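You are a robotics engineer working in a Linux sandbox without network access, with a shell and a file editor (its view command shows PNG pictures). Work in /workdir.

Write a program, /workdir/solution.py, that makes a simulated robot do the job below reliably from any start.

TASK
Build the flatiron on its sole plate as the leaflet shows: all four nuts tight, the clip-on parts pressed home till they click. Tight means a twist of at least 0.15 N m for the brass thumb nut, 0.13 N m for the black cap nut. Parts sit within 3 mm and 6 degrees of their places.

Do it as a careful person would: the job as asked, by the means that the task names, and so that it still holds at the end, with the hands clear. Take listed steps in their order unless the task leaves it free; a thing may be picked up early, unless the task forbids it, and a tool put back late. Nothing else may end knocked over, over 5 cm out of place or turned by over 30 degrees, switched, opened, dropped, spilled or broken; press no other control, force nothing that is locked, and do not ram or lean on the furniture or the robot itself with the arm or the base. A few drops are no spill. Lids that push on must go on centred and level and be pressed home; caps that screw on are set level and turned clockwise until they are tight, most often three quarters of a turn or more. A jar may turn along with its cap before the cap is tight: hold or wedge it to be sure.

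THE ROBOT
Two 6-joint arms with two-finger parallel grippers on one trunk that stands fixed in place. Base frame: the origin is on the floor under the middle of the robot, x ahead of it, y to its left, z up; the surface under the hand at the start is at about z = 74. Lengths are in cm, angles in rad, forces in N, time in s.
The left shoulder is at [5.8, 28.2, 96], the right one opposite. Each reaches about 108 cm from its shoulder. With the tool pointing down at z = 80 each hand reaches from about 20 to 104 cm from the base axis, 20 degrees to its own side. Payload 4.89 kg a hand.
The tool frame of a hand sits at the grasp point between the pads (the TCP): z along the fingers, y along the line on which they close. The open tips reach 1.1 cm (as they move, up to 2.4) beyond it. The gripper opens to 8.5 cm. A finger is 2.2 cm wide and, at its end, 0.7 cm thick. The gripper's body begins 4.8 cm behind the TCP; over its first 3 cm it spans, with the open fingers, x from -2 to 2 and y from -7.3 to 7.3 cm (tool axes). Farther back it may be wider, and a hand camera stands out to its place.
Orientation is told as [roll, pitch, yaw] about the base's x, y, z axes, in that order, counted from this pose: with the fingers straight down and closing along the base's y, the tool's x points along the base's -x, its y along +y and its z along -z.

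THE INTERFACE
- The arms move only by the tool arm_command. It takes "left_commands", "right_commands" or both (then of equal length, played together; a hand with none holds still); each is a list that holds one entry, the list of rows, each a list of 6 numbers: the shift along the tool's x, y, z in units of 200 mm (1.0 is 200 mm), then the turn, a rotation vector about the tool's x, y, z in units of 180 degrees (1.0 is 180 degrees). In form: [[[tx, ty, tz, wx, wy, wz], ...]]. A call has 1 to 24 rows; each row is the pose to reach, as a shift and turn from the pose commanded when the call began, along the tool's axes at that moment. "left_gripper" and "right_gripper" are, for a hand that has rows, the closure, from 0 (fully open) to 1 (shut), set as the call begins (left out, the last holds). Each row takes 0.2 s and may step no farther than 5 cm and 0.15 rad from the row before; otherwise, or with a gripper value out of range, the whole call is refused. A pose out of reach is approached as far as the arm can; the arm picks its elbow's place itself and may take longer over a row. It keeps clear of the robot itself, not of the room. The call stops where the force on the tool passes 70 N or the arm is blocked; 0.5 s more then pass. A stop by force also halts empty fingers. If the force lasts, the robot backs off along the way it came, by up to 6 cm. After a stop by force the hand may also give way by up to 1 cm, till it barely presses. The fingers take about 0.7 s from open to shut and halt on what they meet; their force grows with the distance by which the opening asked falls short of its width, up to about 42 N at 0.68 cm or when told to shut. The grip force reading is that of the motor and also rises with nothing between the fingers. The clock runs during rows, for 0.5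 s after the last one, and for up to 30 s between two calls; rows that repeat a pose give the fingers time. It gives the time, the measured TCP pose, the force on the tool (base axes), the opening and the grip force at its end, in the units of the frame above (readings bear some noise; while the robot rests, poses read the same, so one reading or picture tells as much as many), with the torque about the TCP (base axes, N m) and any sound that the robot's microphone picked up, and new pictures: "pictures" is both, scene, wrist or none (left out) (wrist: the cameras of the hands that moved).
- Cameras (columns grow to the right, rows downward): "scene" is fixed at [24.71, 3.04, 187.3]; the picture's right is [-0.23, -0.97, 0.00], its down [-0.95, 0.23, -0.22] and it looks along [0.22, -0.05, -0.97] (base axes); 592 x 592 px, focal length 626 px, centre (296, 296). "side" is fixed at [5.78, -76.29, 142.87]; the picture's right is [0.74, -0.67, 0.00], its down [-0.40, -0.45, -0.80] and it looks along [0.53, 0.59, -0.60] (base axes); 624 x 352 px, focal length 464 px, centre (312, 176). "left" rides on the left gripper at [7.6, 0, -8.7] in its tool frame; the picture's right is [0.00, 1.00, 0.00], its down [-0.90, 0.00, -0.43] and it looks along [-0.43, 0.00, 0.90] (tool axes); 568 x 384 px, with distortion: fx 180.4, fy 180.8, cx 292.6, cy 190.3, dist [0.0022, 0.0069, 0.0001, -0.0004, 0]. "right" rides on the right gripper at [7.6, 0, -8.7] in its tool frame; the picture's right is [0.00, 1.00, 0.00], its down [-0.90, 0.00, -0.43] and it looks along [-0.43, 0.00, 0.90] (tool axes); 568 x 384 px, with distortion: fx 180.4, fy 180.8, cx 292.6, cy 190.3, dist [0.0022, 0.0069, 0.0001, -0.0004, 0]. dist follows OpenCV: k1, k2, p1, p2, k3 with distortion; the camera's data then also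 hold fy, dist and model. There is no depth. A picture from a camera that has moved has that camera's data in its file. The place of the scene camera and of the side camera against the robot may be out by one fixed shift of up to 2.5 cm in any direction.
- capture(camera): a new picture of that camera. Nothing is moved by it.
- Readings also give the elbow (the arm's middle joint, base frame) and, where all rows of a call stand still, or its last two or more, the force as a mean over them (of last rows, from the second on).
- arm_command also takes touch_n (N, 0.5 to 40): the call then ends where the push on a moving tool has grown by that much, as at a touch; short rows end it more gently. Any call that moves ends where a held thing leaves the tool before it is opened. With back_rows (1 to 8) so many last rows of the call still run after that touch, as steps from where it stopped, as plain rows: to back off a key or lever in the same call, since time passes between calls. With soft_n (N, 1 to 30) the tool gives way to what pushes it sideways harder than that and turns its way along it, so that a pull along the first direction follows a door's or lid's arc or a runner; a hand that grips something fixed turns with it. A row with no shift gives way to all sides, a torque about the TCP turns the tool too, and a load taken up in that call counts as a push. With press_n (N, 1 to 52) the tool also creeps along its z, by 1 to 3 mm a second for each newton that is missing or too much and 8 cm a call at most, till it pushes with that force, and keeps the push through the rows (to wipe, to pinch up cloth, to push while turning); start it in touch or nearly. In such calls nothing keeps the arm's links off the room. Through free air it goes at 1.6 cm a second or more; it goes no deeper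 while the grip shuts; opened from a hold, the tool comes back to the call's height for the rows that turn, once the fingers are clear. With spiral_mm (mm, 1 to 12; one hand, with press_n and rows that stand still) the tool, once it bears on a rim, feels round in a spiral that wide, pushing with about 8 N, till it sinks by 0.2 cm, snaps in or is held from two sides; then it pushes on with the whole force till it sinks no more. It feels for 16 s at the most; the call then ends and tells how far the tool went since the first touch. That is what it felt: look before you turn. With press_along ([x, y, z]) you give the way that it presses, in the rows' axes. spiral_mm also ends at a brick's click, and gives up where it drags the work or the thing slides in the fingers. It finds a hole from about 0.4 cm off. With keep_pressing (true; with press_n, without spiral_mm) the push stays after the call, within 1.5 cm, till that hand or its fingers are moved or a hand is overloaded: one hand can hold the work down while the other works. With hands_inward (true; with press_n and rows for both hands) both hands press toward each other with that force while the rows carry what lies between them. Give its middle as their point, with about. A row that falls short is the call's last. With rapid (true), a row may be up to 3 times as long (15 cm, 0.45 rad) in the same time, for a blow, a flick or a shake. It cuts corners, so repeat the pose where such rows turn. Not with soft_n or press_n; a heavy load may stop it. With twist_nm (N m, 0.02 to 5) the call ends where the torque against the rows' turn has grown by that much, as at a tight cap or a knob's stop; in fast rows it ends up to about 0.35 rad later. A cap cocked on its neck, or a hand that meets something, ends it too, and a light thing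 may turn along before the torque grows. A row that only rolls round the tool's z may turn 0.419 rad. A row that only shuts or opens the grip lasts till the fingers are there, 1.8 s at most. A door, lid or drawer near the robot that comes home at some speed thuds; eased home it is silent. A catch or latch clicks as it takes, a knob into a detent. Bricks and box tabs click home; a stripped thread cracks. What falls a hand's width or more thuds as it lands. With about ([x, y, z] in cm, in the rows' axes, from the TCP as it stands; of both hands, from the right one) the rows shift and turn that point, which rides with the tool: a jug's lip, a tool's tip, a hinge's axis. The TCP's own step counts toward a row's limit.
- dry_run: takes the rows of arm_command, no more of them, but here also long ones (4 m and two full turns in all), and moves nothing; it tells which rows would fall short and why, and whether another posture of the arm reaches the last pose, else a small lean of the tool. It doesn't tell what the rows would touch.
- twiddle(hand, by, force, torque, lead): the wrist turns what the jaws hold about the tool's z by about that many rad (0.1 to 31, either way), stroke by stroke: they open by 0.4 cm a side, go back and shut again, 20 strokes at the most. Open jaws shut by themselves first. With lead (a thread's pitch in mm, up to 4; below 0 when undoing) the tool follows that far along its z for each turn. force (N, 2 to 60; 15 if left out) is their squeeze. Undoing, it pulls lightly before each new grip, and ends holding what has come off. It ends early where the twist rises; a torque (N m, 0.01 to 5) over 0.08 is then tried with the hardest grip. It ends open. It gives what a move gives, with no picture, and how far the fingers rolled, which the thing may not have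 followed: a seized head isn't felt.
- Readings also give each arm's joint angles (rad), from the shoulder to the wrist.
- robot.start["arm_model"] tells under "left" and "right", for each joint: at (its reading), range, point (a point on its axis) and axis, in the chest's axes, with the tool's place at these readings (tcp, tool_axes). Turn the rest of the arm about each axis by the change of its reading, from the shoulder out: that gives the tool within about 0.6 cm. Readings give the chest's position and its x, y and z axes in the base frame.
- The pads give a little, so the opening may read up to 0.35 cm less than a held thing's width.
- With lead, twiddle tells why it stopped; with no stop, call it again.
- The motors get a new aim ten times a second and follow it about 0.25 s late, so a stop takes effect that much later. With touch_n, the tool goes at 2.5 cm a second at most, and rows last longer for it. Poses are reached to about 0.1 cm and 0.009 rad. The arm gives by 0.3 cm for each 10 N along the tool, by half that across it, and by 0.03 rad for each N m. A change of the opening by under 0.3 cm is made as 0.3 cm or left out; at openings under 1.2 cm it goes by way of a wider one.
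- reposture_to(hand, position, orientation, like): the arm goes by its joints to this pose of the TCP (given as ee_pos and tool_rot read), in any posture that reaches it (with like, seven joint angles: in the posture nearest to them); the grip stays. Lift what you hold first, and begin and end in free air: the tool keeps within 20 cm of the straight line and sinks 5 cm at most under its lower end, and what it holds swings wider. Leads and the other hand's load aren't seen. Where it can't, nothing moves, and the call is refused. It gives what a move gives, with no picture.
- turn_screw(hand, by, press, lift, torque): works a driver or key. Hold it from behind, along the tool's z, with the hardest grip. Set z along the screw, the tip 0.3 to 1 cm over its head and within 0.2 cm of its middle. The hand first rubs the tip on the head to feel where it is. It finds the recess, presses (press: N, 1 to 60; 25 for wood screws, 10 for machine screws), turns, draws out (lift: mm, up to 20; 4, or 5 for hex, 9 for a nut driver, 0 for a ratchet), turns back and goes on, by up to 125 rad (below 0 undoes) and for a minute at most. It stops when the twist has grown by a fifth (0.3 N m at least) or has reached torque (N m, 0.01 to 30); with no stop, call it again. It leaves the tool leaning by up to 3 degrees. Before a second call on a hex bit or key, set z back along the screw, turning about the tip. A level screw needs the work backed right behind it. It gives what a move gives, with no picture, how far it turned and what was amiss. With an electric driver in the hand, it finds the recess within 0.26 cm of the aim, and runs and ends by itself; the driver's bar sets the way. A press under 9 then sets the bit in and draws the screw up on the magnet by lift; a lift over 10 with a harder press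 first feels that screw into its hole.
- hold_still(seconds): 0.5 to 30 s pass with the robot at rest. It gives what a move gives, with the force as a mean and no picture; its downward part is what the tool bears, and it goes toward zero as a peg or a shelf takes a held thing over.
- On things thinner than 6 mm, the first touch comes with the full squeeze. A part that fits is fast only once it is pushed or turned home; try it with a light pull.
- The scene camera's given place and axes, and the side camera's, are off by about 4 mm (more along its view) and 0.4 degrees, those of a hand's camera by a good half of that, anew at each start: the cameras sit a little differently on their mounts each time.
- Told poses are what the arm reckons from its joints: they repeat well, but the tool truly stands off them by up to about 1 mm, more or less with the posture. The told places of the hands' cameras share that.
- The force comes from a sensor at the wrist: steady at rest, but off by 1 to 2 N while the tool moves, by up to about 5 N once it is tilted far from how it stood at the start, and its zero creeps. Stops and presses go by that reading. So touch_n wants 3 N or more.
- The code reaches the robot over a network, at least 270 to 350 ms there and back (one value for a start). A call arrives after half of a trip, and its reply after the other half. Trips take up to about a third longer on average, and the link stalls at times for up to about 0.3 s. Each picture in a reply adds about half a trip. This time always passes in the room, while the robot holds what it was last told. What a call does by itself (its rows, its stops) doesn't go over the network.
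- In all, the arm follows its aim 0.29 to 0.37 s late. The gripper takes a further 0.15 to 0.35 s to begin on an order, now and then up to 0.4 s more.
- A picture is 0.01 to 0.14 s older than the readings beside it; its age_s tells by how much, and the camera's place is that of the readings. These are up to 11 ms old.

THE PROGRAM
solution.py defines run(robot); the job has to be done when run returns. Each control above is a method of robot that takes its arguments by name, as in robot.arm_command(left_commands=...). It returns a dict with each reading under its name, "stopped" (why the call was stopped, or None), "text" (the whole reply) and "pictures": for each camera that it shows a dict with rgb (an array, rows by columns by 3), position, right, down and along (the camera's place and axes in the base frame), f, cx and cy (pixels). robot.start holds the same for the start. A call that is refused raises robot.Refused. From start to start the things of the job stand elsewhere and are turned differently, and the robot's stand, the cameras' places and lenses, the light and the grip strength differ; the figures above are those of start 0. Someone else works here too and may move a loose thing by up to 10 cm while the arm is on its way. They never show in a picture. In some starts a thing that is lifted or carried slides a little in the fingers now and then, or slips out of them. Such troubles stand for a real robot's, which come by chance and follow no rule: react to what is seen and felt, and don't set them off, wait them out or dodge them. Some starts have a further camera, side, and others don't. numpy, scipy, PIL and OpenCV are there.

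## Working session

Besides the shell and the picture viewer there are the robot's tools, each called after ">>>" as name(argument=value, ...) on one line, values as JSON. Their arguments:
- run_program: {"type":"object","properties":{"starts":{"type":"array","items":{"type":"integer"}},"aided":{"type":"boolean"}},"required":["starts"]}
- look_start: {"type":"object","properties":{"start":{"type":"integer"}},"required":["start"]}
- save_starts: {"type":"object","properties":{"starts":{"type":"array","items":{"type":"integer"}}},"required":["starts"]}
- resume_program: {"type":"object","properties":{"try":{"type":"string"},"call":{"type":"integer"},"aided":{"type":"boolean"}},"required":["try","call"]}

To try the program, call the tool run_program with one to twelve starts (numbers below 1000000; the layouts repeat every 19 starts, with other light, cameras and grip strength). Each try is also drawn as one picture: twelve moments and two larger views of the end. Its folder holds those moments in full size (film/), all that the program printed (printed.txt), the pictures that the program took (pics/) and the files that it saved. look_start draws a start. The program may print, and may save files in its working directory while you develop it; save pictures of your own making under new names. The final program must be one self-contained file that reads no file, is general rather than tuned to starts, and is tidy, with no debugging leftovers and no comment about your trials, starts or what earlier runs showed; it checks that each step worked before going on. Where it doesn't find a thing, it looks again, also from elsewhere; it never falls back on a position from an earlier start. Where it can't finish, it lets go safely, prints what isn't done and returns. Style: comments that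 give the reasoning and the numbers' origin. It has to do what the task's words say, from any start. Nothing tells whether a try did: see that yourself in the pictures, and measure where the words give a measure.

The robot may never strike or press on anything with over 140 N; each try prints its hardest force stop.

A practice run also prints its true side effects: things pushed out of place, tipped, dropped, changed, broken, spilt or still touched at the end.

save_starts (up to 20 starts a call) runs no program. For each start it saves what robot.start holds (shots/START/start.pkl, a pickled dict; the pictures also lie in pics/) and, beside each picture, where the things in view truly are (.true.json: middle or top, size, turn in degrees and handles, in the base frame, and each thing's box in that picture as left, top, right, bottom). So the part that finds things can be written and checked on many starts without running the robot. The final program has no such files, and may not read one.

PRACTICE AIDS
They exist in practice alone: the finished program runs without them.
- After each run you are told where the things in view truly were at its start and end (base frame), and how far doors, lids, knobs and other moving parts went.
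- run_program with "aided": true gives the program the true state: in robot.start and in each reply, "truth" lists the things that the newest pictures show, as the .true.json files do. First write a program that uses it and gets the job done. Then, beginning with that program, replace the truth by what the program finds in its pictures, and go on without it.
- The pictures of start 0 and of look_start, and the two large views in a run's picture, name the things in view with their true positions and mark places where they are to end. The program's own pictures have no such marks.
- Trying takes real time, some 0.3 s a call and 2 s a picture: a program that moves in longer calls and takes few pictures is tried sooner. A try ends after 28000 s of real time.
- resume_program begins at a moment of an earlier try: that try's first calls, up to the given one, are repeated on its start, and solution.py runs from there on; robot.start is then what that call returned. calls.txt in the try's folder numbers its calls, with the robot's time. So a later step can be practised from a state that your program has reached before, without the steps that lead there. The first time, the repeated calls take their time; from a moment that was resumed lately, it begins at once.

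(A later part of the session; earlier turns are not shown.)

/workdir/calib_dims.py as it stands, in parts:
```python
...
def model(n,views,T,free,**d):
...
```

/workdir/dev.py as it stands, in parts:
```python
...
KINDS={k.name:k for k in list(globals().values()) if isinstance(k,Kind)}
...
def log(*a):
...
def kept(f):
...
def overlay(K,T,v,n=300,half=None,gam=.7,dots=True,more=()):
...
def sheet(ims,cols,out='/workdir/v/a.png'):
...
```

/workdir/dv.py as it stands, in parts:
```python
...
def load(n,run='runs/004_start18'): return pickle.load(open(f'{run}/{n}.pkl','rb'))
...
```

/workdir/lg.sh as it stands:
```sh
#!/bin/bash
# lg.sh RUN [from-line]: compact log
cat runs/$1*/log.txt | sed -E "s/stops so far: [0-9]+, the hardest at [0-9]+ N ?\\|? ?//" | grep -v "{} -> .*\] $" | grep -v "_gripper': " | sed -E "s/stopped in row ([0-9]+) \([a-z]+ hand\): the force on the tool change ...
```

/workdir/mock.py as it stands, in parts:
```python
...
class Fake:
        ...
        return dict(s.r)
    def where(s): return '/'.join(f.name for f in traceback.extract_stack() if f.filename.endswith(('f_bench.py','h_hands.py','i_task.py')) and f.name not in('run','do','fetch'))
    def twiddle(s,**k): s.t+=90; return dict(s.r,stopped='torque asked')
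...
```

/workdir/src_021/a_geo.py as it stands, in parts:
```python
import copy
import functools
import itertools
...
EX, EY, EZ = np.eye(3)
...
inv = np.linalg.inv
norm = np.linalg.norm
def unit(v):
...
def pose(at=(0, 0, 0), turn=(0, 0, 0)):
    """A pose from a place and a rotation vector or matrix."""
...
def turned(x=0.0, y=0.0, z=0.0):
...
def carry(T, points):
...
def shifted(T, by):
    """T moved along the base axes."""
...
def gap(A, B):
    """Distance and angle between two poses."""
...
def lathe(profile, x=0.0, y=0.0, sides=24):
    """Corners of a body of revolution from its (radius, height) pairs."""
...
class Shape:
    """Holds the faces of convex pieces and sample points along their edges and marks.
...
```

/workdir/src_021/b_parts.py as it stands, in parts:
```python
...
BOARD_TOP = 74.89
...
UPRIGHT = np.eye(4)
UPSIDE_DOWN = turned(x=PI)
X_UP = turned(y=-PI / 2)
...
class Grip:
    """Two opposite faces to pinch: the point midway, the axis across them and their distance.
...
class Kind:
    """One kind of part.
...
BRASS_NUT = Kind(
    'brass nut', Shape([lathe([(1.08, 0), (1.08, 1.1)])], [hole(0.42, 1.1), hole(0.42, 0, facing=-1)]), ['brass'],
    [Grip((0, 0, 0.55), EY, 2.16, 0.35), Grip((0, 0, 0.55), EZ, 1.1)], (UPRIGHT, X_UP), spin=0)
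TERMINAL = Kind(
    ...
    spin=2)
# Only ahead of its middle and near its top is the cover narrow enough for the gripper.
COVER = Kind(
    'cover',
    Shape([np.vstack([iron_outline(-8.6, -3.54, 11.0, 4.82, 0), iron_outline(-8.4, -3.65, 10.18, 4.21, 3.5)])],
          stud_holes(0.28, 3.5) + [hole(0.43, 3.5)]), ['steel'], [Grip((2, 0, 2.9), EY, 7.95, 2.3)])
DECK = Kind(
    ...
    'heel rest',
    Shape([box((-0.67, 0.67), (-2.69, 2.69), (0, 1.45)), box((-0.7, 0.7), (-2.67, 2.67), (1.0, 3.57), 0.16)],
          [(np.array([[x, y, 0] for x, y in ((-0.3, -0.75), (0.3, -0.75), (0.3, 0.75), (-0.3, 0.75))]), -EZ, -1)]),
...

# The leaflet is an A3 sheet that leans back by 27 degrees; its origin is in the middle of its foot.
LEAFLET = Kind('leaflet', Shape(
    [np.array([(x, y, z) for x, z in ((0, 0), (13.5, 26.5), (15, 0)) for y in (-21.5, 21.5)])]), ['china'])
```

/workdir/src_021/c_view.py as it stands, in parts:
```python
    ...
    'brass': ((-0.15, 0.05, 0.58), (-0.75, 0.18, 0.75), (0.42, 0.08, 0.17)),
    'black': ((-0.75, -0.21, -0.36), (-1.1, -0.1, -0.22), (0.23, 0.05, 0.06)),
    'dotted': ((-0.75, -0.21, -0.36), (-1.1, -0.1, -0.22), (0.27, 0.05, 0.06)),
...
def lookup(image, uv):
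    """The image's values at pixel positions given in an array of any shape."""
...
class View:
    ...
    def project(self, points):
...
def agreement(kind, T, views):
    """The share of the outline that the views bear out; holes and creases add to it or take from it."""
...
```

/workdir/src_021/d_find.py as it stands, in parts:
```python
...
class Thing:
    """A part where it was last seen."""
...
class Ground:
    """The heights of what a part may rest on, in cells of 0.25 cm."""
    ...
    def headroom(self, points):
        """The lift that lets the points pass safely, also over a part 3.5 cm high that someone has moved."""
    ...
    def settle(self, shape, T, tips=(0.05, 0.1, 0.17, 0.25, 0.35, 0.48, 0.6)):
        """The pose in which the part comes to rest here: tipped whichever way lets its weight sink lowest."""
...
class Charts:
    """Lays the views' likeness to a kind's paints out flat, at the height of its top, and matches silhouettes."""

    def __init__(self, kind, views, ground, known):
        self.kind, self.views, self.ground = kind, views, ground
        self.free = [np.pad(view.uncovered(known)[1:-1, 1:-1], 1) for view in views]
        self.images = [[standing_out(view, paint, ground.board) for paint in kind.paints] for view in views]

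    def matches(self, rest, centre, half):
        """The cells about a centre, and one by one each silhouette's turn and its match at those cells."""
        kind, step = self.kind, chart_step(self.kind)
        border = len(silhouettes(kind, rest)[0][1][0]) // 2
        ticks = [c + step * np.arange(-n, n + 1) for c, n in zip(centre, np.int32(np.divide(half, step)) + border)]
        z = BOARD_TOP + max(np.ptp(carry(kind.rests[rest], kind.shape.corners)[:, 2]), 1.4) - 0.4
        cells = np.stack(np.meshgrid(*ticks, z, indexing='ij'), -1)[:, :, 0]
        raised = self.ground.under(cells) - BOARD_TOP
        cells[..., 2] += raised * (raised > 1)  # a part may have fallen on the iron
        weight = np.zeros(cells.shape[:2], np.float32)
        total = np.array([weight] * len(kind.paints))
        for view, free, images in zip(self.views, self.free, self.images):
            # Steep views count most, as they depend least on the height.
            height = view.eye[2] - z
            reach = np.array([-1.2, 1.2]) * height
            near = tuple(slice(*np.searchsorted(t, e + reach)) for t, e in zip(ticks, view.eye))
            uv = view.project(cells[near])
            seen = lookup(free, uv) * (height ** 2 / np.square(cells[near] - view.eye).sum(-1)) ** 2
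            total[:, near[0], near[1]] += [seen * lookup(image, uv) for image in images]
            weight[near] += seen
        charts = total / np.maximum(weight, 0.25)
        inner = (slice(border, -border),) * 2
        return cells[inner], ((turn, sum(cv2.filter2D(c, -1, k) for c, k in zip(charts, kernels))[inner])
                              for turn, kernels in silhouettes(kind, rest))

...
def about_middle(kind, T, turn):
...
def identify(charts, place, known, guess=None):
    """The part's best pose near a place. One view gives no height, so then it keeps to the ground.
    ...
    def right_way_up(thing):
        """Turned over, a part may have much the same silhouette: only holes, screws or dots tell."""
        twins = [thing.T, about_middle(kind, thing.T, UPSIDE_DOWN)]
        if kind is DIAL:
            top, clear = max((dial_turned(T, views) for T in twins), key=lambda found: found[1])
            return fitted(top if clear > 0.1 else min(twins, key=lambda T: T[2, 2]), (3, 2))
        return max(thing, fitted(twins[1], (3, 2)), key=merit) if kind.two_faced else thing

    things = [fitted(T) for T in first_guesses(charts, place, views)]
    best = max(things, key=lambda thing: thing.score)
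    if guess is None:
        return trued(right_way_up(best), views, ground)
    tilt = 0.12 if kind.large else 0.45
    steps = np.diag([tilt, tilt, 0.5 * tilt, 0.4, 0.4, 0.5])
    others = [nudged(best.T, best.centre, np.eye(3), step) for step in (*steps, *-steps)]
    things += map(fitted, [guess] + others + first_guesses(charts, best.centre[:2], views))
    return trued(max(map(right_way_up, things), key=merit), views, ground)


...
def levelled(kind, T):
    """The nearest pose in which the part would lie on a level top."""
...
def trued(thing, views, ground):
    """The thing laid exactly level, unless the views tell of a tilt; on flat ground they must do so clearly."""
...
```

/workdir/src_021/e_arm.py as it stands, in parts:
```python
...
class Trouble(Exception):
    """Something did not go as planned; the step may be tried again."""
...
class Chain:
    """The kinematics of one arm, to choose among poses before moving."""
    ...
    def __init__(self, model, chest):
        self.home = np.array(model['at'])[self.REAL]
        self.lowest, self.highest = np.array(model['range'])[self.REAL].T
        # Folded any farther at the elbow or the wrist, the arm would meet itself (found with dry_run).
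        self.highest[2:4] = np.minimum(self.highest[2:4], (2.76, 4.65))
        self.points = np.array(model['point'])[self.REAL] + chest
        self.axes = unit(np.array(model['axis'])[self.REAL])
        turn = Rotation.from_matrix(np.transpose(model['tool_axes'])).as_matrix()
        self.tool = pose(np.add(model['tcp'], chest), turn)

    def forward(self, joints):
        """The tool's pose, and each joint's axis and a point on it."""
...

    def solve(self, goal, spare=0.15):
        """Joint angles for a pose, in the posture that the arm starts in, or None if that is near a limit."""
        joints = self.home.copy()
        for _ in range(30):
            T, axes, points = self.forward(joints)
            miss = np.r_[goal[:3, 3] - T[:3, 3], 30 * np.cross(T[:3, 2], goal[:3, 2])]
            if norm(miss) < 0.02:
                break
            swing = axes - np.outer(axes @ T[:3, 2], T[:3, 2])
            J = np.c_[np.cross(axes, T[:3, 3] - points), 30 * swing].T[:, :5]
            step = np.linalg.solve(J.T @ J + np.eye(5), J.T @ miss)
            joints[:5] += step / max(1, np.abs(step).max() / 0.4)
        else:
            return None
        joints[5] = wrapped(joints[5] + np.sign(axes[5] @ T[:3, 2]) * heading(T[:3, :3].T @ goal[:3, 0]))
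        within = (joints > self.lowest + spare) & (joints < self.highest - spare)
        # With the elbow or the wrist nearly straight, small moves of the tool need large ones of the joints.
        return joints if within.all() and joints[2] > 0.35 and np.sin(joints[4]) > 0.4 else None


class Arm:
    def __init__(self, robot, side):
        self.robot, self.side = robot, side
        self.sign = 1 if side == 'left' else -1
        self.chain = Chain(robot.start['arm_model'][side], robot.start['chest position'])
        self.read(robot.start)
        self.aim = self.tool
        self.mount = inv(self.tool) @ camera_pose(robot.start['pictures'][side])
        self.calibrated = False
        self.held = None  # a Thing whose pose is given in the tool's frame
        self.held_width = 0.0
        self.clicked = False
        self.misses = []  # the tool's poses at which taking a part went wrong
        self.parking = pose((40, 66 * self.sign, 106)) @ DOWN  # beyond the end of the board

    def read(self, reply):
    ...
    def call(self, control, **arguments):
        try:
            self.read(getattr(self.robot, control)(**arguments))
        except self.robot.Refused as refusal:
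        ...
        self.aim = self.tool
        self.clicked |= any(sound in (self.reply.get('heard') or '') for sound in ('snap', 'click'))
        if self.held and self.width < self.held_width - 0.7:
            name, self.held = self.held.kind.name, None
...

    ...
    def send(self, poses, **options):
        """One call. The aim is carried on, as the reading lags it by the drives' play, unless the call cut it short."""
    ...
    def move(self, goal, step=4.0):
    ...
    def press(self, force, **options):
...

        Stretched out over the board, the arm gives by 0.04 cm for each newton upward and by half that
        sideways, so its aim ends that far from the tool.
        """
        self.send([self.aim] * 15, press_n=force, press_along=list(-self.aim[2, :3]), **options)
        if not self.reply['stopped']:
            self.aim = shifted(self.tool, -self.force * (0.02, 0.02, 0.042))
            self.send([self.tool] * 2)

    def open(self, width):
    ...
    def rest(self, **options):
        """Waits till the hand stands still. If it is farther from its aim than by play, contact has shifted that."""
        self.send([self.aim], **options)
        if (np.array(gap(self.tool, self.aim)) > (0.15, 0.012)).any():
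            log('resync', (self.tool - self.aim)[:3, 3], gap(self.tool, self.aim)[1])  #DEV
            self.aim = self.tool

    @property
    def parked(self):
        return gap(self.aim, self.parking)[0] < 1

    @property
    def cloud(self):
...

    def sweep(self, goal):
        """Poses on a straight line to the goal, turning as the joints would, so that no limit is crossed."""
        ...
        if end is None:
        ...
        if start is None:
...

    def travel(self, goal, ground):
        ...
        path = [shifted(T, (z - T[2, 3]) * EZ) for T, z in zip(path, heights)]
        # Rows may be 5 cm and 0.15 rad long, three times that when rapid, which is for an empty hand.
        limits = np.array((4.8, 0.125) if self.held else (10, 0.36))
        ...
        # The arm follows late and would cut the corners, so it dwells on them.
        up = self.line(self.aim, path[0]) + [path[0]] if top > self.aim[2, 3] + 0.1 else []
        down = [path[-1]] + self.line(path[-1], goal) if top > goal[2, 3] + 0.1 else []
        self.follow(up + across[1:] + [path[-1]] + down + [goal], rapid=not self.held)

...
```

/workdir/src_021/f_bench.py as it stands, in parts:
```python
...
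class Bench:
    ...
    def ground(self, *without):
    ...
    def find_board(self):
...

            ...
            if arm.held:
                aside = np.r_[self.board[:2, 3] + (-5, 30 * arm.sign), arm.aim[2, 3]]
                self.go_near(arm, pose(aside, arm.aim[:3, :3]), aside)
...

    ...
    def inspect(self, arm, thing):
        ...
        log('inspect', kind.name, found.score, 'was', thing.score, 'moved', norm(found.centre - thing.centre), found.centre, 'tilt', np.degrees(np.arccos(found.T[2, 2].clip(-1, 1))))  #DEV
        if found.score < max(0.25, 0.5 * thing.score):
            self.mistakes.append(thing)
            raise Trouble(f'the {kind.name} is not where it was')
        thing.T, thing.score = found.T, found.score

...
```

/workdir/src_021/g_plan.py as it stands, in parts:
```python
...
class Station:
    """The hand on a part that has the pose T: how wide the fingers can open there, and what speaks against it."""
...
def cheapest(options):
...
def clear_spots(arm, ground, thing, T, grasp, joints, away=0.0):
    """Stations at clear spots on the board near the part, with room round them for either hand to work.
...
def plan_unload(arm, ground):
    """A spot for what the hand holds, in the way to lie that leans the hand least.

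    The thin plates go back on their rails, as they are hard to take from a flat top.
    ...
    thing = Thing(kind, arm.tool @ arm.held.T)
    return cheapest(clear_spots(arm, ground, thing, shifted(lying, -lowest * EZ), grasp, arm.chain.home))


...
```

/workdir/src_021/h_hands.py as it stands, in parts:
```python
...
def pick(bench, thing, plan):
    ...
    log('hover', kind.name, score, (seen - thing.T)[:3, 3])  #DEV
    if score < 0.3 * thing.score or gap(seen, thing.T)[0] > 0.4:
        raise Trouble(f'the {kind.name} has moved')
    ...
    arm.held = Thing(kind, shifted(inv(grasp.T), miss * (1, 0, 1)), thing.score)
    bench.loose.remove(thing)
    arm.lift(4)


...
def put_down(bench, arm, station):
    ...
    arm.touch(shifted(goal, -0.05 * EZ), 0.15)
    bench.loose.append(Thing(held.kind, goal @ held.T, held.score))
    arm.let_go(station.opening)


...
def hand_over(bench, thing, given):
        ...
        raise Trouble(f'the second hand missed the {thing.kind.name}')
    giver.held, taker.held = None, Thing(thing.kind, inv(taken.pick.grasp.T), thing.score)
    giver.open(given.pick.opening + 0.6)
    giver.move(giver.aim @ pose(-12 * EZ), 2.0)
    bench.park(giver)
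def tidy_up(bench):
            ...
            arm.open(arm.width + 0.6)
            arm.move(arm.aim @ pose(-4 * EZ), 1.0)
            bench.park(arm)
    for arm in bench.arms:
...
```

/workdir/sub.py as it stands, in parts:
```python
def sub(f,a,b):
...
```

View /workdir/v/a.png

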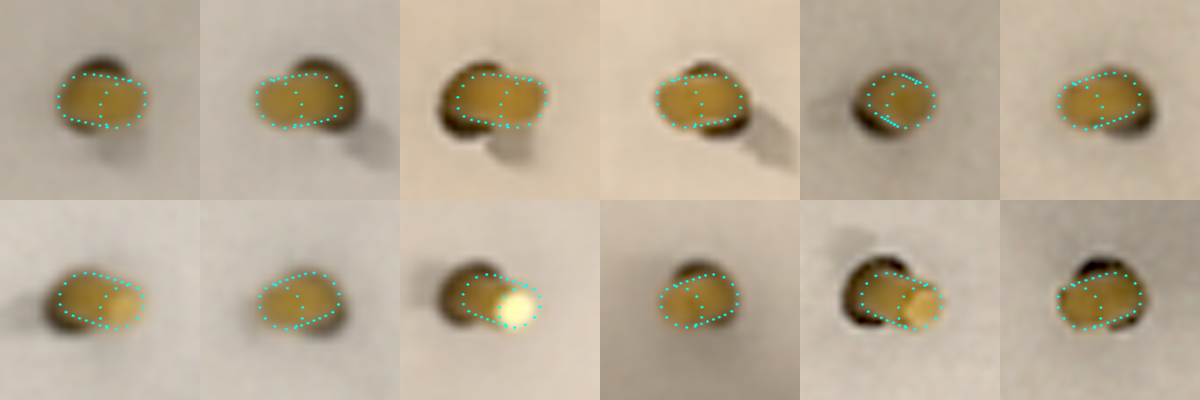

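```bash
cd /workdir
cat > e1.py <<'EOF'
from sub import sub
# --- self-collision
sub('e_arm.py',"""        self.tool = pose(np.add(model['tcp'], chest), turn)
""","""        self.tool = pose(np.add(model['tcp'], chest), turn)
        self.blocked = []  # poses of which the arm has fallen short
""")
sub('e_arm.py','''    def solve(self, goal, spare=0.15):''','''    def cramped(self, T, wrist):
        """Whether the hand or its two wrist joints come too near the robot. The distances are from dry_run."""
        points = np.array([T[:3, 3], carry(T, (0, 0, -24.2)), wrist])
        parked_shoulder = (17, -34 * np.sign(self.points[0, 1]))
        return ((norm(points[:, :2] - parked_shoulder, axis=1) < 19).any()
                or (norm(points[:, :2] - self.points[0, :2], axis=1) < (27.5, 16, 16)).any()
                or (points[:, 0] + 0.6 * np.maximum(points[:, 2] - 96, 0) < 22.5).any()
                or any((np.array(gap(T, other)) < (4, 0.5)).all() for other in self.blocked))

    def solve(self, goal, spare=0.15):''')
sub('e_arm.py',"""        return joints if within.all() and joints[2] > 0.35 and np.sin(joints[4]) > 0.4 else None
""","""        bent = joints[2] > 0.35 and np.sin(joints[4]) > 0.4
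        return joints if within.all() and bent and not self.cramped(goal, points[4]) else None
""")
sub('e_arm.py',"""            self.aim = self.tool
            raise Trouble(f'the {self.side} arm fell short')""","""            self.chain.blocked.append(self.aim)
            self.aim = self.tool
            raise Trouble(f'the {self.side} arm fell short')""")
s=open('src/e_arm.py').read()
a=s.index('    def sweep(self, goal):'); b=s.index('        # Rows may be 5 cm and 0.15 rad long')
s=s[:a]+'''    def route(self, goal, ground):
        """Poses high enough to pass over everything, from above the hand to above the goal.

        The hand turns as the joints would, so that no limit is crossed. It goes in a straight line unless
        that leads out of reach; then it swings round on the joints' arc.
        """
        start, end = self.chain.solve(self.aim, -0.1), self.chain.solve(goal, 0.03)
        if end is None:
            raise Trouble(f'a pose is out of the {self.side} arm\\'s reach')
        if start is None:
            start = np.array(self.reply[f'{self.side}_joint angles'])[Chain.REAL]
        count = int(gap(self.aim, goal)[0] / 4 + np.abs(end - start).sum() / 0.06) + 2
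        arc = [self.chain.forward(joints)[0] for joints in np.linspace(start, end, count)]
        arc[0], arc[-1] = self.aim, goal
        line = [pose(at, T[:3, :3]) for at, T in zip(np.linspace(self.aim[:3, 3], goal[:3, 3], count), arc)]
        cloud, options = self.cloud[::4], []
        for path in (line, arc):
            top = max(T[2, 3] + ground.headroom(carry(T, cloud)) for T in path)
            heights = np.linspace(max(top, self.aim[2, 3]), max(top, goal[2, 3]), count)
            path = [shifted(T, (z - T[2, 3]) * EZ) for T, z in zip(path, heights)]
            options.append((np.mean([self.chain.solve(T, 0) is None for T in path[::3]]), path))
            if not options[-1][0]:
                break
        return min(options, key=lambda option: option[0])[1]

    def travel(self, goal, ground):
        """Straight up as far as needed, across, and straight down to the goal."""
        path = self.route(goal, ground)
'''+s[b:]
s=s.replace("if top > self.aim[2, 3] + 0.1 else []","if path[0][2, 3] > self.aim[2, 3] + 0.1 else []").replace("if top > goal[2, 3] + 0.1 else []","if path[-1][2, 3] > goal[2, 3] + 0.1 else []")
open('src/e_arm.py','w').write(s)
# --- clicks
sub('e_arm.py',"        self.clicked = False\n","        self.clicks = 0  # clips heard to snap in, less those heard to pop out\n")
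sub('e_arm.py',"""        self.clicked |= any(sound in (self.reply.get('heard') or '') for sound in ('snap', 'click'))
""","""        heard = self.reply.get('heard') or ''
        self.clicks += heard.count('snap') + heard.count('click') - heard.count('pop')
""")
sub('e_arm.py','''        sideways, so its aim ends that far from the tool.
        """
        self.send([self.aim] * 15, press_n=force, press_along=list(-self.aim[2, :3]), **options)
        if not self.reply['stopped']:
            self.aim = shifted(self.tool, -self.force * (0.02, 0.02, 0.042))
''','''        sideways, so its aim ends that far from the tool. In a hard push the sideways force comes from the
        arm's bending and ends with it; making up for it would lever the part.
        """
        self.send([self.aim] * 15, press_n=force, press_along=list(-self.aim[2, :3]), **options)
        if not self.reply['stopped']:
            sideways = 0.02 if force < 20 else 0
            self.aim = shifted(self.tool, -self.force * (sideways, sideways, 0.042))
''')
# --- cover
sub('b_parts.py',"# Only ahead of its middle and near its top is the cover narrow enough for the gripper.\n",
"# The cover fits between the open fingers only near its top and from its middle on. Farther ahead its sides\n# form a wedge that a hard grip squeezes out.\n")
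sub('b_parts.py',"[Grip((2, 0, 2.9), EY, 7.95, 2.3)]","[Grip((0.6, 0, 2.9), EY, 8.2, 2.62)]")
sub('e_arm.py',"        self.held_width = 0.0\n","        self.held_width = 0.0\n        self.origin = None  # where the held thing lay, in the board's frame\n")
sub('h_hands.py',"    bench.loose.remove(thing)\n","    arm.origin = inv(bench.board) @ station.T\n    bench.loose.remove(thing)\n")
sub('h_hands.py',"    giver.held, taker.held = None, Thing(thing.kind, inv(taken.pick.grasp.T), thing.score)\n","    giver.held, taker.held = None, Thing(thing.kind, inv(taken.pick.grasp.T), thing.score)\n    taker.origin = giver.origin\n")
sub('g_plan.py','''    """A spot for what the hand holds, in the way to lie that leans the hand least.
''','''    """A spot for what the hand holds, in the way to lie that leans the hand least, or else its old place.
''')
sub('g_plan.py',"""    return cheapest(clear_spots(arm, ground, thing, shifted(lying, -lowest * EZ), grasp, arm.chain.home))
""","""    return (cheapest(clear_spots(arm, ground, thing, shifted(lying, -lowest * EZ), grasp, arm.chain.home))
            or cheapest(Station(arm, ground, shifted(ground.board @ arm.origin, z * EZ), grasp) for z in (0, 0.4)))
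""")
sub('f_bench.py',"(-5, 30 * arm.sign), arm.aim[2, 3]]","(-5, 30 * arm.sign), BOARD_TOP + 12]")
# --- put_down, tidy_up
sub('h_hands.py',"""    bench.loose.append(Thing(held.kind, goal @ held.T, held.score))
""","""    resting = bench.ground().settle(held.kind.shape, levelled(held.kind, goal @ held.T), tips=())
    bench.loose.append(Thing(held.kind, resting, held.score))
""")
sub('h_hands.py',"""            arm.move(arm.aim @ pose(-4 * EZ), 1.0)
""","""            with contextlib.suppress(Trouble):
                arm.move(arm.aim @ pose(-4 * EZ), 1.0)
""")
sub('a_geo.py',"import copy\n","import contextlib\nimport copy\n")
# --- chart height
sub('d_find.py',"""        z = BOARD_TOP + max(np.ptp(carry(kind.rests[rest], kind.shape.corners)[:, 2]), 1.4) - 0.4
""","""        heights = carry(kind.rests[rest], kind.shape.corners - kind.shape.centroid)[:, 2]
        z = BOARD_TOP + max(min(np.ptp(heights), -2 * heights.min()), 1.4) - 0.4
""")
sub('d_find.py',"at the height of its top, and matches","near the top of its bulk, and matches")
# --- brass nut's top
sub('b_parts.py',"""[Grip((0, 0, 0.55), EY, 2.16, 0.35), Grip((0, 0, 0.55), EZ, 1.1)], (UPRIGHT, X_UP), spin=0)""","""[Grip((0, 0, 0.55), EY, 2.16, 0.35), Grip((0, 0, 0.55), EZ, 1.1)], (UPRIGHT, UPSIDE_DOWN, X_UP), spin=0)""")
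sub('d_find.py',"""    if guess is None:
        return trued(right_way_up(best), views, ground)
""","""    if guess is None:
        return nut_topped(trued(right_way_up(best), views, ground), ground.board, 0)
""")
sub('d_find.py',"""    return trued(max(map(right_way_up, things), key=merit), views, ground)
""","""    return nut_topped(trued(max(map(right_way_up, things), key=merit), views, ground), ground.board, guess[:3, 2])


def nut_topped(thing, board, earlier):
    \"\"\"A brass nut's faces look alike, yet its thread starts from one only. Its top is taken to face as it did
    earlier, or else upward, or away from the board over whose edge it has toppled.\"\"\"
    outward = unit((thing.centre - board[:3, 3]) * (1 / 17 ** 2, 1 / 43 ** 2, 0))
    if thing.kind is BRASS_NUT and thing.T[:3, 2] @ (4 * earlier + EZ + 0.5 * outward) < 0:
        thing.T = about_middle(BRASS_NUT, thing.T, UPSIDE_DOWN)
    return thing
""")
sub('b_parts.py',"""
# The leaflet is an A3""","""SPINDLE = Kind('spindle', Shape([lathe([(0.275, 0), (0.275, 0.95)], sides=12)]), ['brass'])  # as far as it shows

# The leaflet is an A3""")
EOF
python e1.py; python - <<'EOF'
import re,glob,collections
import numpy as np
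I=collections.defaultdict(list);H=collections.defaultdict(list)
for d in sorted(glob.glob('/workdir/runs/021_*')):
    last={}
    for l in open(d+'/log.txt'):
        m=re.search(r'\] inspect ([a-z ]+?) (-?[\d.]+) was (-?[\d.]+)',l)
        if m: I[m[1]].append((round(float(m[2])/float(m[3]),2),float(m[2]),d[-3:])); last[m[1]]=float(m[2])
        m=re.search(r'\] hover ([a-z ]+?) (-?[\d.]+) ',l)
        if m: H[m[1]].append((round(float(m[2])/last[m[1]],2),float(m[2]),d[-3:]))
for k in I: print(k,'I',sorted(I[k])[:4],'\n      H',sorted(H[k])[:4])
EOF
```

```text
heating element I [(0.85, 0.818, '115'), (0.9, 0.796, '119'), (0.91, 0.818, '122'), (0.92, 0.874, '131')] 
      H [(0.88, 0.759, '116'), (0.91, 0.805, '117'), (0.92, 0.812, '114'), (0.94, 0.771, '122')]
insulating plate I [(0.85, 0.892, '131'), (0.85, 0.903, '115'), (0.88, 0.985, '117'), (0.93, 0.927, '119')] 
      H [(0.8, 0.761, '116'), (0.96, 0.998, '114'), (0.99, 0.967, '120'), (1.0, 0.984, '117')]
pressure plate I [(0.7, 0.563, '125'), (0.83, 0.569, '132'), (0.86, 0.638, '119'), (0.89, 0.654, '123')] 
      H [(0.9, 0.573, '119'), (0.92, 0.619, '116'), (1.03, 0.755, '119'), (1.03, 0.816, '131')]
brass nut I [(0.81, 0.7, '122'), (0.92, 0.945, '131'), (0.94, 0.925, '115'), (0.96, 0.936, '115')] 
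      H [(0.64, 0.556, '123'), (0.94, 0.878, '125'), (0.97, 0.92, '117'), (0.97, 0.972, '125')]
terminal block I [(0.89, 0.663, '120'), (0.95, 0.79, '115'), (1.0, 0.699, '118'), (1.01, 0.803, '131')] 
      H [(0.55, 0.454, '117'), (0.68, 0.531, '114'), (0.85, 0.561, '120'), (0.88, 0.705, '131')]
fuse I [(1.02, 0.889, '115'), (1.07, 0.866, '120'), (1.12, 0.89, '117'), (1.12, 0.905, '131')] 
      H [(0.94, 0.826, '118'), (0.94, 0.826, '132'), (0.94, 0.837, '117'), (0.95, 0.858, '114')]
thermostat I [(0.18, 0.116, '132'), (0.43, 0.338, '114'), (0.43, 0.346, '115'), (0.5, 0.42, '119')] 
      H [(0.51, 0.212, '132'), (0.56, 0.236, '119'), (0.67, 0.441, '132'), (0.87, 0.73, '119')]
cover I [(0.92, 0.534, '117'), (0.97, 0.525, '119'), (0.98, 0.413, '131'), (1.0, 0.412, '114')] 
      H [(0.8, 0.52, '114'), (0.9, 0.449, '120'), (1.01, 0.416, '118'), (1.04, 0.543, '115')]
deck I [(0.87, 0.829, '114'), (0.94, 0.921, '115'), (0.96, 1.032, '132'), (1.0, 0.981, '115')] 
      H [(1.03, 1.064, '132'), (1.03, 1.076, '115'), (1.06, 1.041, '115'), (1.06, 1.08, '131')]
cap nut I [(0.71, 0.237, '115'), (0.74, 0.771, '132'), (0.9, 0.682, '119'), (0.91, 0.733, '120')] 
      H [(0.86, 0.661, '132'), (0.89, 0.556, '120'), (0.92, 0.63, '117'), (0.92, 0.656, '114')]
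dial I [(0.89, 1.078, '117'), (0.89, 1.156, '131'), (0.92, 1.158, '115'), (0.93, 1.121, '120')] 
      H [(0.65, 0.733, '120'), (0.8, 1.129, '119'), (0.84, 1.201, '119'), (0.89, 1.107, '119')]
handle I [(0.88, 0.61, '132'), (0.91, 0.608, '131'), (0.93, 0.575, '120'), (0.97, 0.603, '115')] 
      H [(0.95, 0.615, '117'), (1.0, 0.605, '115'), (1.11, 0.652, '114'), (1.13, 0.65, '120')]
lamp I [(0.95, 0.739, '120'), (0.97, 0.712, '117'), (1.01, 0.722, '117'), (1.06, 0.687, '114')] 
      H [(0.78, 0.609, '120'), (0.94, 0.645, '114'), (0.94, 0.704, '132'), (0.98, 0.707, '117')]
heel rest I [(0.33, 0.246, '131'), (0.56, 0.458, '132'), (0.57, 0.412, '114'), (0.65, 0.481, '117')] 
      H [(0.55, 0.397, '131'), (0.63, 0.509, '132'), (0.66, 0.488, '117'), (0.66, 0.537, '131')]
cord guard I [(0.84, 0.607, '120'), (0.85, 0.663, '117'), (0.89, 0.753, '132'), (0.91, 0.686, '131')] 
      H [(0.84, 0.611, '120'), (0.84, 0.636, '131'), (0.86, 0.635, '114'), (0.89, 0.695, '117')]
```

```bash
cd /workdir; cat > t44.py <<'EOF'
from dev import *
ims=[]
for f in sorted(glob.glob('runs/021_*/k*inspect_heel_rest.pkl')):
    views,found,T=kept(f)
    print(f[14:],round(found.score,2),found.T[2,:3],found.centre, 'guess',T[2,:3])
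    if abs(found.T[2,2])>.7 and f[14:17] in ('114','131','132'): ims+=[overlay(HEEL_REST,found.T,v,260,45,.5,dots=d) for v in views for d in (0,1)]
sheet(ims,6)
EOF
python t44.py
```

```text
114/k0871_inspect_heel_rest.pkl 0.8 [ 0.972  0.159 -0.17 ] [ 73.768 -19.154  75.358] guess [ 0.967  0.187 -0.174]
114/k0889_inspect_heel_rest.pkl 0.72 [ 1.  0. -0.] [ 62.884 -18.569  75.59 ] guess [ 1. -0.  0.]
114/k0909_inspect_heel_rest.pkl 0.41 [0. 0. 1.] [ 64.838 -18.622  76.675] guess [-0. -0.  1.]
115/k0814_inspect_heel_rest.pkl 0.77 [ 1. -0. -0.] [ 71.532 -11.142  75.624] guess [ 1. -0.  0.]
115/k0832_inspect_heel_rest.pkl 0.72 [ 1. -0.  0.] [68.832 -6.624 75.591] guess [1. 0. 0.]
115/k0851_inspect_heel_rest.pkl 0.74 [ 1.  0. -0.] [68.953 -2.586 75.603] guess [ 1. -0.  0.]
115/k0870_inspect_heel_rest.pkl 0.49 [0. 0. 1.] [64.92  13.417 76.68 ] guess [-0. -0.  1.]
117/k0732_inspect_heel_rest.pkl 0.74 [ 1. -0. -0.] [72.473 -0.128 75.636] guess [1. 0. 0.]
117/k0751_inspect_heel_rest.pkl 0.48 [ 0. -0.  1.] [69.998  7.583 76.676] guess [-0. -0.  1.]
120/k0723_inspect_heel_rest.pkl 0.68 [ 1. -0. -0.] [80.365 -0.13  75.512] guess [ 1.  0. -0.]
120/k0743_inspect_heel_rest.pkl 0.54 [0. 0. 1.] [56.657 -8.334 76.675] guess [0.12  0.    0.993]
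131/k0671_inspect_heel_rest.pkl 0.71 [ 1. -0. -0.] [77.939 -3.276 75.592] guess [ 1.  0. -0.]
131/k0690_inspect_heel_rest.pkl 0.75 [ 1.  0. -0.] [78.925 -0.549 75.604] guess [1. 0. 0.]
131/k0697_inspect_heel_rest.pkl 0.25 [ 1.  0. -0.] [78.957 -0.513 75.714] guess [ 1.  0. -0.]
131/k0735_inspect_heel_rest.pkl 0.78 [ 1. -0. -0.] [78.503  7.699 75.612] guess [1. 0. 0.]
131/k0753_inspect_heel_rest.pkl 0.76 [ 1. -0. -0.] [79.15  -0.54  75.619] guess [ 1. -0.  0.]
131/k0760_inspect_heel_rest.pkl 0.81 [ 1.  0. -0.] [79.191 -0.497 75.592] guess [ 1. -0. -0.]
131/k0819_inspect_heel_rest.pkl 0.73 [ 1. -0. -0.] [ 58.875 -18.597  75.599] guess [1. 0. 0.]
131/k0839_inspect_heel_rest.pkl 0.51 [0. 0. 1.] [ 59.017 -18.461  76.677] guess [-0.  0.  1.]
132/k0786_inspect_heel_rest.pkl 0.81 [ 1. -0. -0.] [ 70.119 -23.516  75.591] guess [ 1. -0.  0.]
132/k0805_inspect_heel_rest.pkl 0.69 [ 1. -0. -0.] [74.004 -7.493 75.591] guess [ 1. -0.  0.]
132/k0812_inspect_heel_rest.pkl 0.81 [ 1.  0. -0.] [73.975 -7.546 75.591] guess [ 1. -0. -0.]
132/k0832_inspect_heel_rest.pkl 0.46 [-0.  0.  1.] [73.994  4.608 76.676] guess [-0.  0.  1.]
```

View /workdir/v/a.png

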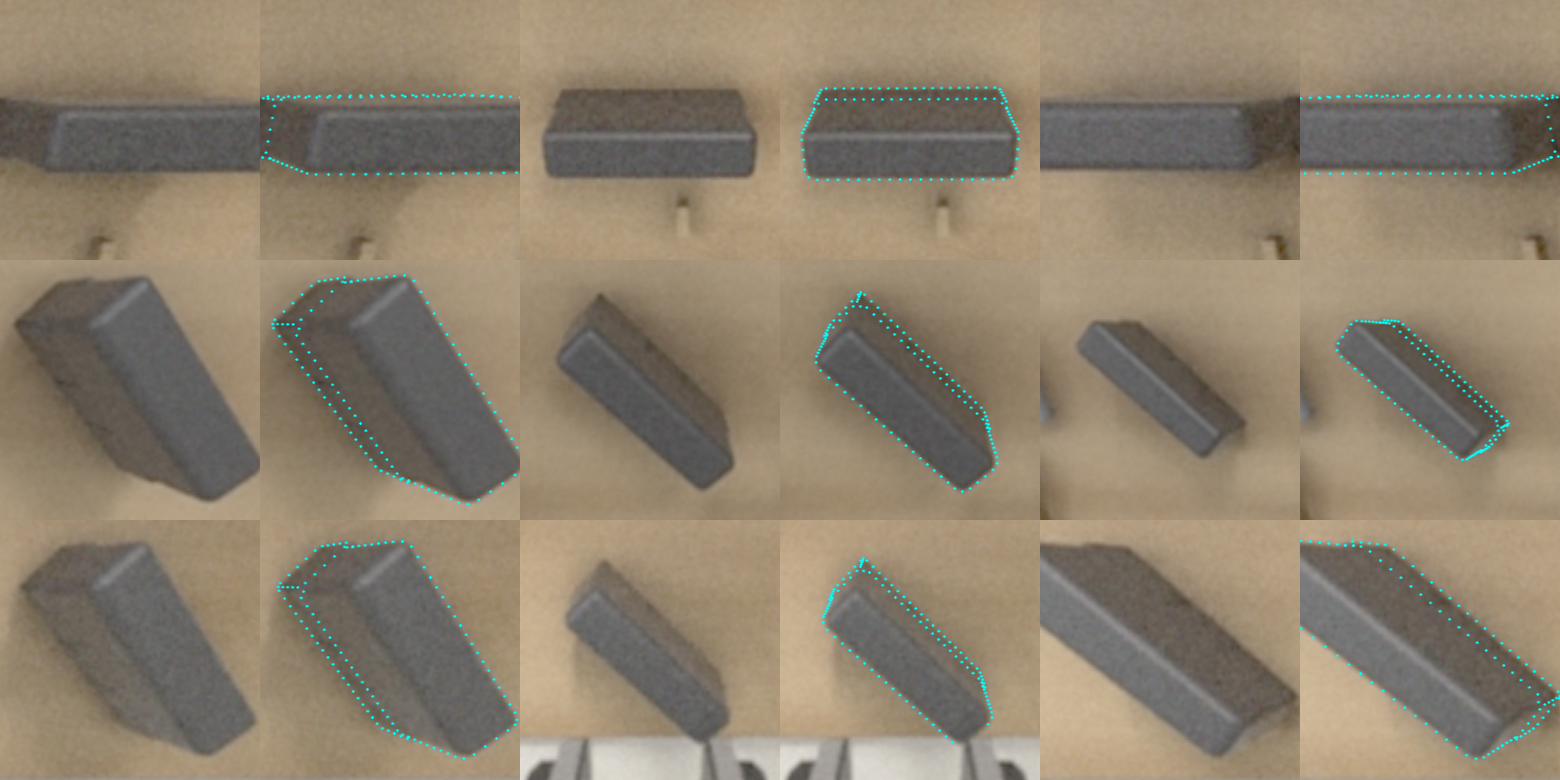

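```bash
cd /workdir; cat > t45.py <<'EOF'
from dev import *
old=HEEL_REST.shape
marks=old.marks
new=Shape([np.vstack([box((-0.67,0.67),(-2.68,2.68),(0,1)),box((-0.68,0.68),(-2.67,2.67),(1.0,3.57),0.16)])],marks)
new2=Shape([np.vstack([box((-0.68,0.68),(-2.68,2.68),(0,0.01)),box((-0.68,0.68),(-2.68,2.68),(1.0,3.57),0.14)])],marks)
for f in sorted(glob.glob('runs/021_*/k*inspect_heel_rest.pkl')):
    views,found,T=kept(f); out=[]
    for S in (old,new,new2):
        HEEL_REST.shape=S; T=fit(HEEL_REST,found.T,views,FLAT,(3,2)); out.append(agreement(HEEL_REST,T,views))
    tones=[]
    if found.T[2,2]>.7:
      for v in views:
        e=carry(inv(T),v.eye)
        if abs(e[0])>2.5:
            P=carry(T,np.array([(np.sign(e[0])*.68,y,z) for y in(-1.5,0,1.5) for z in (.6,1.2,2)])); tones.append((np.median(lookup(v.tones,v.project(P)),0)-v.wood).round(2))
    if found.T[2,2]>.7 or f[14:17] in('114','131'): print(f[14:23],np.array(out).round(2),*tones)
EOF
python t45.py; ./lg.sh 021_start115 | awk '/inspect heel/{f=1} /lowered/{if(f)exit} f' | cut -c1-150 | grep -v touch_n;  ./lg.sh 021_start131 | awk '/inspect heel/{f=1} /lowered/{if(f)exit} f' | cut -c1-170 | grep -v touch_n
```

```text
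114/k0871 [0.8  0.81 0.78]
114/k0889 [0.72 0.74 0.71]
114/k0909 [0.41 0.53 0.51] [-0.99 -0.05 -0.14]
115/k0870 [0.49 0.61 0.57] [-1.09 -0.06 -0.18] [-0.78 -0.06 -0.13] [-1.09 -0.05 -0.16]
117/k0751 [0.48 0.61 0.59] [-0.91 -0.07 -0.17] [-0.6  -0.06 -0.15] [-0.97 -0.07 -0.12]
120/k0743 [0.54 0.71 0.71] [-0.98 -0.07 -0.19] [-0.72 -0.05 -0.13] [-0.89 -0.07 -0.16]
131/k0671 [0.71 0.71 0.7 ]
131/k0690 [0.75 0.75 0.73]
131/k0697 [0.25 0.25 0.25]
131/k0735 [0.78 0.79 0.76]
131/k0753 [0.76 0.77 0.74]
131/k0760 [0.81 0.81 0.78]
131/k0819 [0.73 0.74 0.7 ]
131/k0839 [0.51 0.66 0.64] [-0.98 -0.07 -0.18] [-0.93 -0.06 -0.12] [-1.05 -0.06 -0.12]
132/k0832 [0.46 0.59 0.56] [-0.78 -0.11 -0.15] [-0.64 -0.06 -0.13] [-0.88 -0.08 -0.2 ]
[814 2276s] inspect heel rest 0.765 was 0.817 moved 0.149 [ 71.532 -11.142  75.624] tilt 90.000
[814 2276s] plan right relocate 0.143 0.307 lean [0.0, 0.0]
[817 2295s] hover heel rest 0.788 [ 0.057  0.036 -0.   ]
[821 2303s] held heel rest 0.629 0.833 shift [-0.081  0.025  0.092] turn [0.001 0.007 0.001]
[832 2327s] inspect heel rest 0.722 was 0.765 moved 0.084 [68.832 -6.624 75.591] tilt 90.000
[832 2327s] plan right relocate 0.045 0.418 lean [0.0, 0.0]
[835 2346s] hover heel rest 0.748 [-0.004  0.037 -0.   ]
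[839 2355s] held heel rest 0.645 0.853 shift [-0.033  0.023  0.061] turn [ 0.002  0.026 -0.   ]
[847 2376s] resync [0.341 0.155 0.196] 0.009
[851 2381s] inspect heel rest 0.740 was 0.722 moved 0.023 [68.953 -2.586 75.603] tilt 90.000
[851 2381s] plan left relocate 0.519 1.162 lean [0.67, 0.9]
[854 2390s] hover heel rest 0.496 [ 0.034  0.021 -0.   ]
[858 2399s] held heel rest 0.191 0.426 shift [-0.076 -0.009 -0.021] turn [-0.003 -0.003  0.002]
[870 2426s] inspect heel rest 0.490 was 0.740 moved 0.089 [64.92  13.417 76.68 ] tilt 0.000
[870 2426s] plan left fit 0.157 0.280 lean [0.0, 0.0]
[873 2433s] hover heel rest 0.575 [ 0.011 -0.001 -0.   ]
[877 2442s] held heel rest 0.460 0.500 shift [-0.019 -0.001 -0.01 ] turn [ 0.001 -0.014 -0.002]
[882 2453s] parent handle 0.664 [57.462 -2.775 79.784] [-0.006  0.043 -0.001] -1.576
[884 2457s] held heel rest 0.547 0.557 shift [-0.056 -0.003  0.077] turn [ 0.001  0.017 -0.001]
[671 2038s] inspect heel rest 0.707 was 0.699 moved 0.073 [77.939 -3.276 75.592] tilt 90.000
[671 2038s] plan left relocate 0.253 0.571 lean [0.0, 0.0]
[674 2059s] hover heel rest 0.760 [ 0.001 -0.014  0.   ]
[678 2067s] held heel rest 0.640 0.741 shift [-0.046 -0.006  0.021] turn [-0.001  0.    -0.001]
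[690 2093s] inspect heel rest 0.755 was 0.707 moved 0.082 [78.925 -0.549 75.604] tilt 90.000
[693 2107s] resync [-0.06   0.181  0.266] 0.006
[697 2113s] inspect heel rest 0.246 was 0.755 moved 0.120 [78.957 -0.513 75.714] tilt 90.000
[697 2113s] TROUBLE the heel rest is not where it was
[698 2117s] resync [-0.04 -0.12  0.49] 0.008
[715 2150s] resync [ 0.002 -0.061  0.15 ] 0.003
[719 2156s] resync [ 0.052  0.071 -0.158] 0.006
[728 2171s] survey 0.706 [66.036 -3.499] [('heel rest', 0.74), ('cord guard', 0.67)]
[731 2181s] resync [-0.244 -0.153 -0.082] 0.010
[735 2187s] inspect heel rest 0.780 was 0.740 moved 0.051 [78.503  7.699 75.612] tilt 90.000
[735 2187s] plan left relocate 0.170 0.409 lean [0.0, 0.0]
[738 2203s] hover heel rest 0.841 [ 0.018  0.031 -0.   ]
[742 2211s] held heel rest 0.739 0.878 shift [-0.058  0.002  0.07 ] turn [ 0.    -0.001  0.001]
[753 2233s] inspect heel rest 0.760 was 0.780 moved 0.078 [79.15  -0.54  75.619] tilt 90.000
[760 2252s] inspect heel rest 0.809 was 0.760 moved 0.065 [79.191 -0.497 75.592] tilt 90.000
[760 2252s] plan right relocate 0.514 1.311 lean [0.49, 1.08]
[763 2261s] hover heel rest 0.537 [-0.016  0.    -0.   ]
[767 2270s] held heel rest 0.328 0.585 shift [-0.05   0.001 -0.026] turn [-0.     0.013  0.002]
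  [768 2273s] {} -> [72.63, 0.74, 91.54] w=5.39 F=[0.2, 0.3, 0.3] M=[0.03, 0.0, -0.01] right hand out of reach, approached as far as the arm can: row 10 (row 10: joint 3 
[769 2275s] TROUBLE the right arm fell short
[770 2276s] resync [-0.22 -0.14 -0.17] 0.008
[775 2287s] resync [-0.09 -0.12 -0.23] 0.004
[813 2364s] survey 0.622 [65.982 -3.483] [('heel rest', 0.73), ('cord guard', 0.66)]
[819 2377s] inspect heel rest 0.728 was 0.729 moved 0.036 [ 58.875 -18.597  75.599] tilt 90.000
[819 2377s] plan right relocate 0.080 0.866 lean [0.76, 0.81]
[823 2386s] hover heel rest 0.397 [ 0.091  0.024 -0.   ]
[827 2394s] held heel rest 0.304 0.446 shift [-0.059 -0.001  0.016] turn [0.    0.015 0.   ]
[839 2420s] inspect heel rest 0.509 was 0.728 moved 0.052 [ 59.017 -18.461  76.677] tilt 0.000
[839 2420s] plan right fit 0.200 0.212 lean [0.0, 0.0]
[842 2429s] hover heel rest 0.542 [-0.034 -0.012 -0.   ]
[846 2437s] held heel rest 0.444 0.495 shift [-0.022  0.001 -0.   ] turn [-0.001 -0.017  0.002]
[851 2450s] parent handle 0.628 [67.562 -2.674 79.838] [0.176 0.064 0.033] -1.570
[853 2453s] held heel rest 0.576 0.586 shift [-0.016  0.001  0.019] turn [-0.002  0.001  0.   ]
```

```bash
cd /workdir; cat > e2.py <<'EOF'
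from sub import sub
sub('b_parts.py',"Shape([box((-0.67, 0.67), (-2.69, 2.69), (0, 1.45)), box((-0.7, 0.7), (-2.67, 2.67), (1.0, 3.57), 0.16)],",
"Shape([np.vstack([box((-0.67, 0.67), (-2.68, 2.68), (0, 1)), box((-0.68, 0.68), (-2.67, 2.67), (1, 3.57), 0.16)])],")
sub('c_view.py',"'black': ((-0.75, -0.21, -0.36), (-1.1, -0.1, -0.22)","'black': ((-0.75, -0.21, -0.36), (-1.0, -0.085, -0.19)")
sub('e_arm.py','''        """Waits till the hand stands still. If it is farther from its aim than by play, contact has shifted that."""
        self.send([self.aim], **options)
        if (np.array(gap(self.tool, self.aim)) > (0.15, 0.012)).any():
            log('resync', (self.tool - self.aim)[:3, 3], gap(self.tool, self.aim)[1])  #DEV
            self.aim = self.tool
''','''        """Waits till the hand stands still. If it is farther from its aim than by play, contact has shifted that."""
        for _ in range(3):
            before = self.tool
            self.send([self.aim], **options)
            if (np.array(gap(self.tool, self.aim)) < (0.13, 0.012)).all():
                return
            log('resync', (self.tool - self.aim)[:3, 3], gap(self.tool, self.aim)[1], 'moved', gap(before, self.tool)[0])  #DEV
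            if gap(before, self.tool)[0] < 0.06:
                break
        self.aim = self.tool
''')
sub('f_bench.py',"max(0.25, 0.5 * thing.score)","max(0.25, 0.6 * thing.score)")
sub('f_bench.py',"thing.T, thing.score = found.T, found.score","thing.T, thing.score = found.T, max(found.score, 0.9 * thing.score)")
sub('h_hands.py',"score < 0.3 * thing.score","score < 0.38 * thing.score")
EOF
python e2.py; cat > t46.py <<'EOF'
from dev import *
name=sys.argv[1]; K=KINDS[name.replace('_',' ')]
for f in sorted(glob.glob(f'runs/021_*/k*inspect_{name}.pkl'))[int(sys.argv[2])::2]:
    views,found,T=kept(f); d=os.path.dirname(f)
    if len(sys.argv)>3 and T[2,2]<.7: continue
    sv=[g for g in sorted(glob.glob(d+'/k*_survey.pkl')) if g<f][-1]; board=pickle.load(open(sv,'rb'))[1][0]
    g=Ground(board); out=[]
    for guess in (g.settle(K.shape,levelled(K,T),tips=()),shifted(T,(.3,.2,0))@turned(z=1.)@X_UP):
        t0=time.time(); th=identify(Charts(K,views,g,[]),carry(T,K.shape.middle)[:2],[],guess); out.append(f'{th.score:.2f} z{th.T[2,2]:.1f}')
    print(f[14:23],f'old {found.score:.2f} z{found.T[2,2]:.1f} | guess z{T[2,2]:.2f} |',' | '.join(out),f'{time.time()-t0:.0f}s',flush=True)
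EOF
(python t46.py thermostat 0 > /tmp/a.txt & python t46.py thermostat 1 > /tmp/b.txt; wait); sort /tmp/a.txt /tmp/b.txt
```

```text
114/k0354 old 0.78 z-0.0 | guess z0.00 | 0.78 z-0.0 | 0.78 z-0.0 1s
114/k0374 old 0.34 z1.0 | guess z0.94 | 0.71 z1.0 | 0.71 z1.0 1s
114/k0412 old 0.79 z1.0 | guess z1.00 | 0.79 z1.0 | 0.79 z1.0 1s
115/k0349 old 0.80 z0.0 | guess z-0.00 | 0.80 z0.0 | 0.80 z0.0 1s
115/k0368 old 0.35 z1.0 | guess z0.94 | 0.78 z1.0 | 0.78 z1.0 1s
115/k0405 old 0.73 z1.0 | guess z1.00 | 0.73 z1.0 | 0.73 z1.0 1s
117/k0358 old 0.79 z-0.0 | guess z-0.00 | 0.79 z-0.0 | 0.79 z-0.0 1s
117/k0378 old 0.82 z1.0 | guess z1.00 | 0.82 z1.0 | 0.82 z1.0 1s
118/k0359 old 0.70 z0.0 | guess z0.00 | 0.70 z0.0 | 0.70 z0.0 1s
118/k0378 old 0.37 z1.0 | guess z0.97 | 0.75 z1.0 | 0.75 z1.0 1s
118/k0385 old 0.37 z0.0 | guess z0.97 | 0.67 z1.0 | 0.67 z1.0 1s
118/k0404 old 0.75 z1.0 | guess z0.00 | 0.75 z1.0 | 0.75 z1.0 1s
119/k0402 old 0.83 z0.0 | guess z0.00 | 0.83 z0.0 | 0.83 z0.0 1s
119/k0421 old 0.42 z0.0 | guess z0.94 | 0.77 z1.0 | 0.77 z1.0 1s
119/k0439 old 0.41 z1.0 | guess z0.99 | 0.41 z1.0 | 0.41 z1.0 1s
120/k0350 old 0.82 z0.1 | guess z0.01 | 0.82 z0.1 | 0.82 z0.1 1s
120/k0368 old 0.83 z1.0 | guess z0.97 | 0.83 z1.0 | 0.83 z1.0 1s
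131/k0365 old 0.75 z-0.0 | guess z-0.00 | 0.75 z-0.0 | 0.75 z-0.0 1s
131/k0383 old 0.77 z1.0 | guess z1.00 | 0.77 z1.0 | 0.77 z1.0 1s
132/k0361 old 0.78 z0.1 | guess z0.12 | 0.78 z0.1 | 0.78 z0.1 1s
132/k0380 old 0.41 z0.0 | guess z0.94 | 0.77 z1.0 | 0.77 z1.0 1s
132/k0398 old 0.66 z0.0 | guess z0.97 | 0.66 z0.0 | 0.66 z0.0 1s
132/k0416 old 0.12 z1.0 | guess z0.99 | 0.11 z0.0 | 0.11 z0.0 1s
132/k0453 old 0.80 z1.0 | guess z1.00 | 0.80 z1.0 | 0.80 z1.0 1s
```

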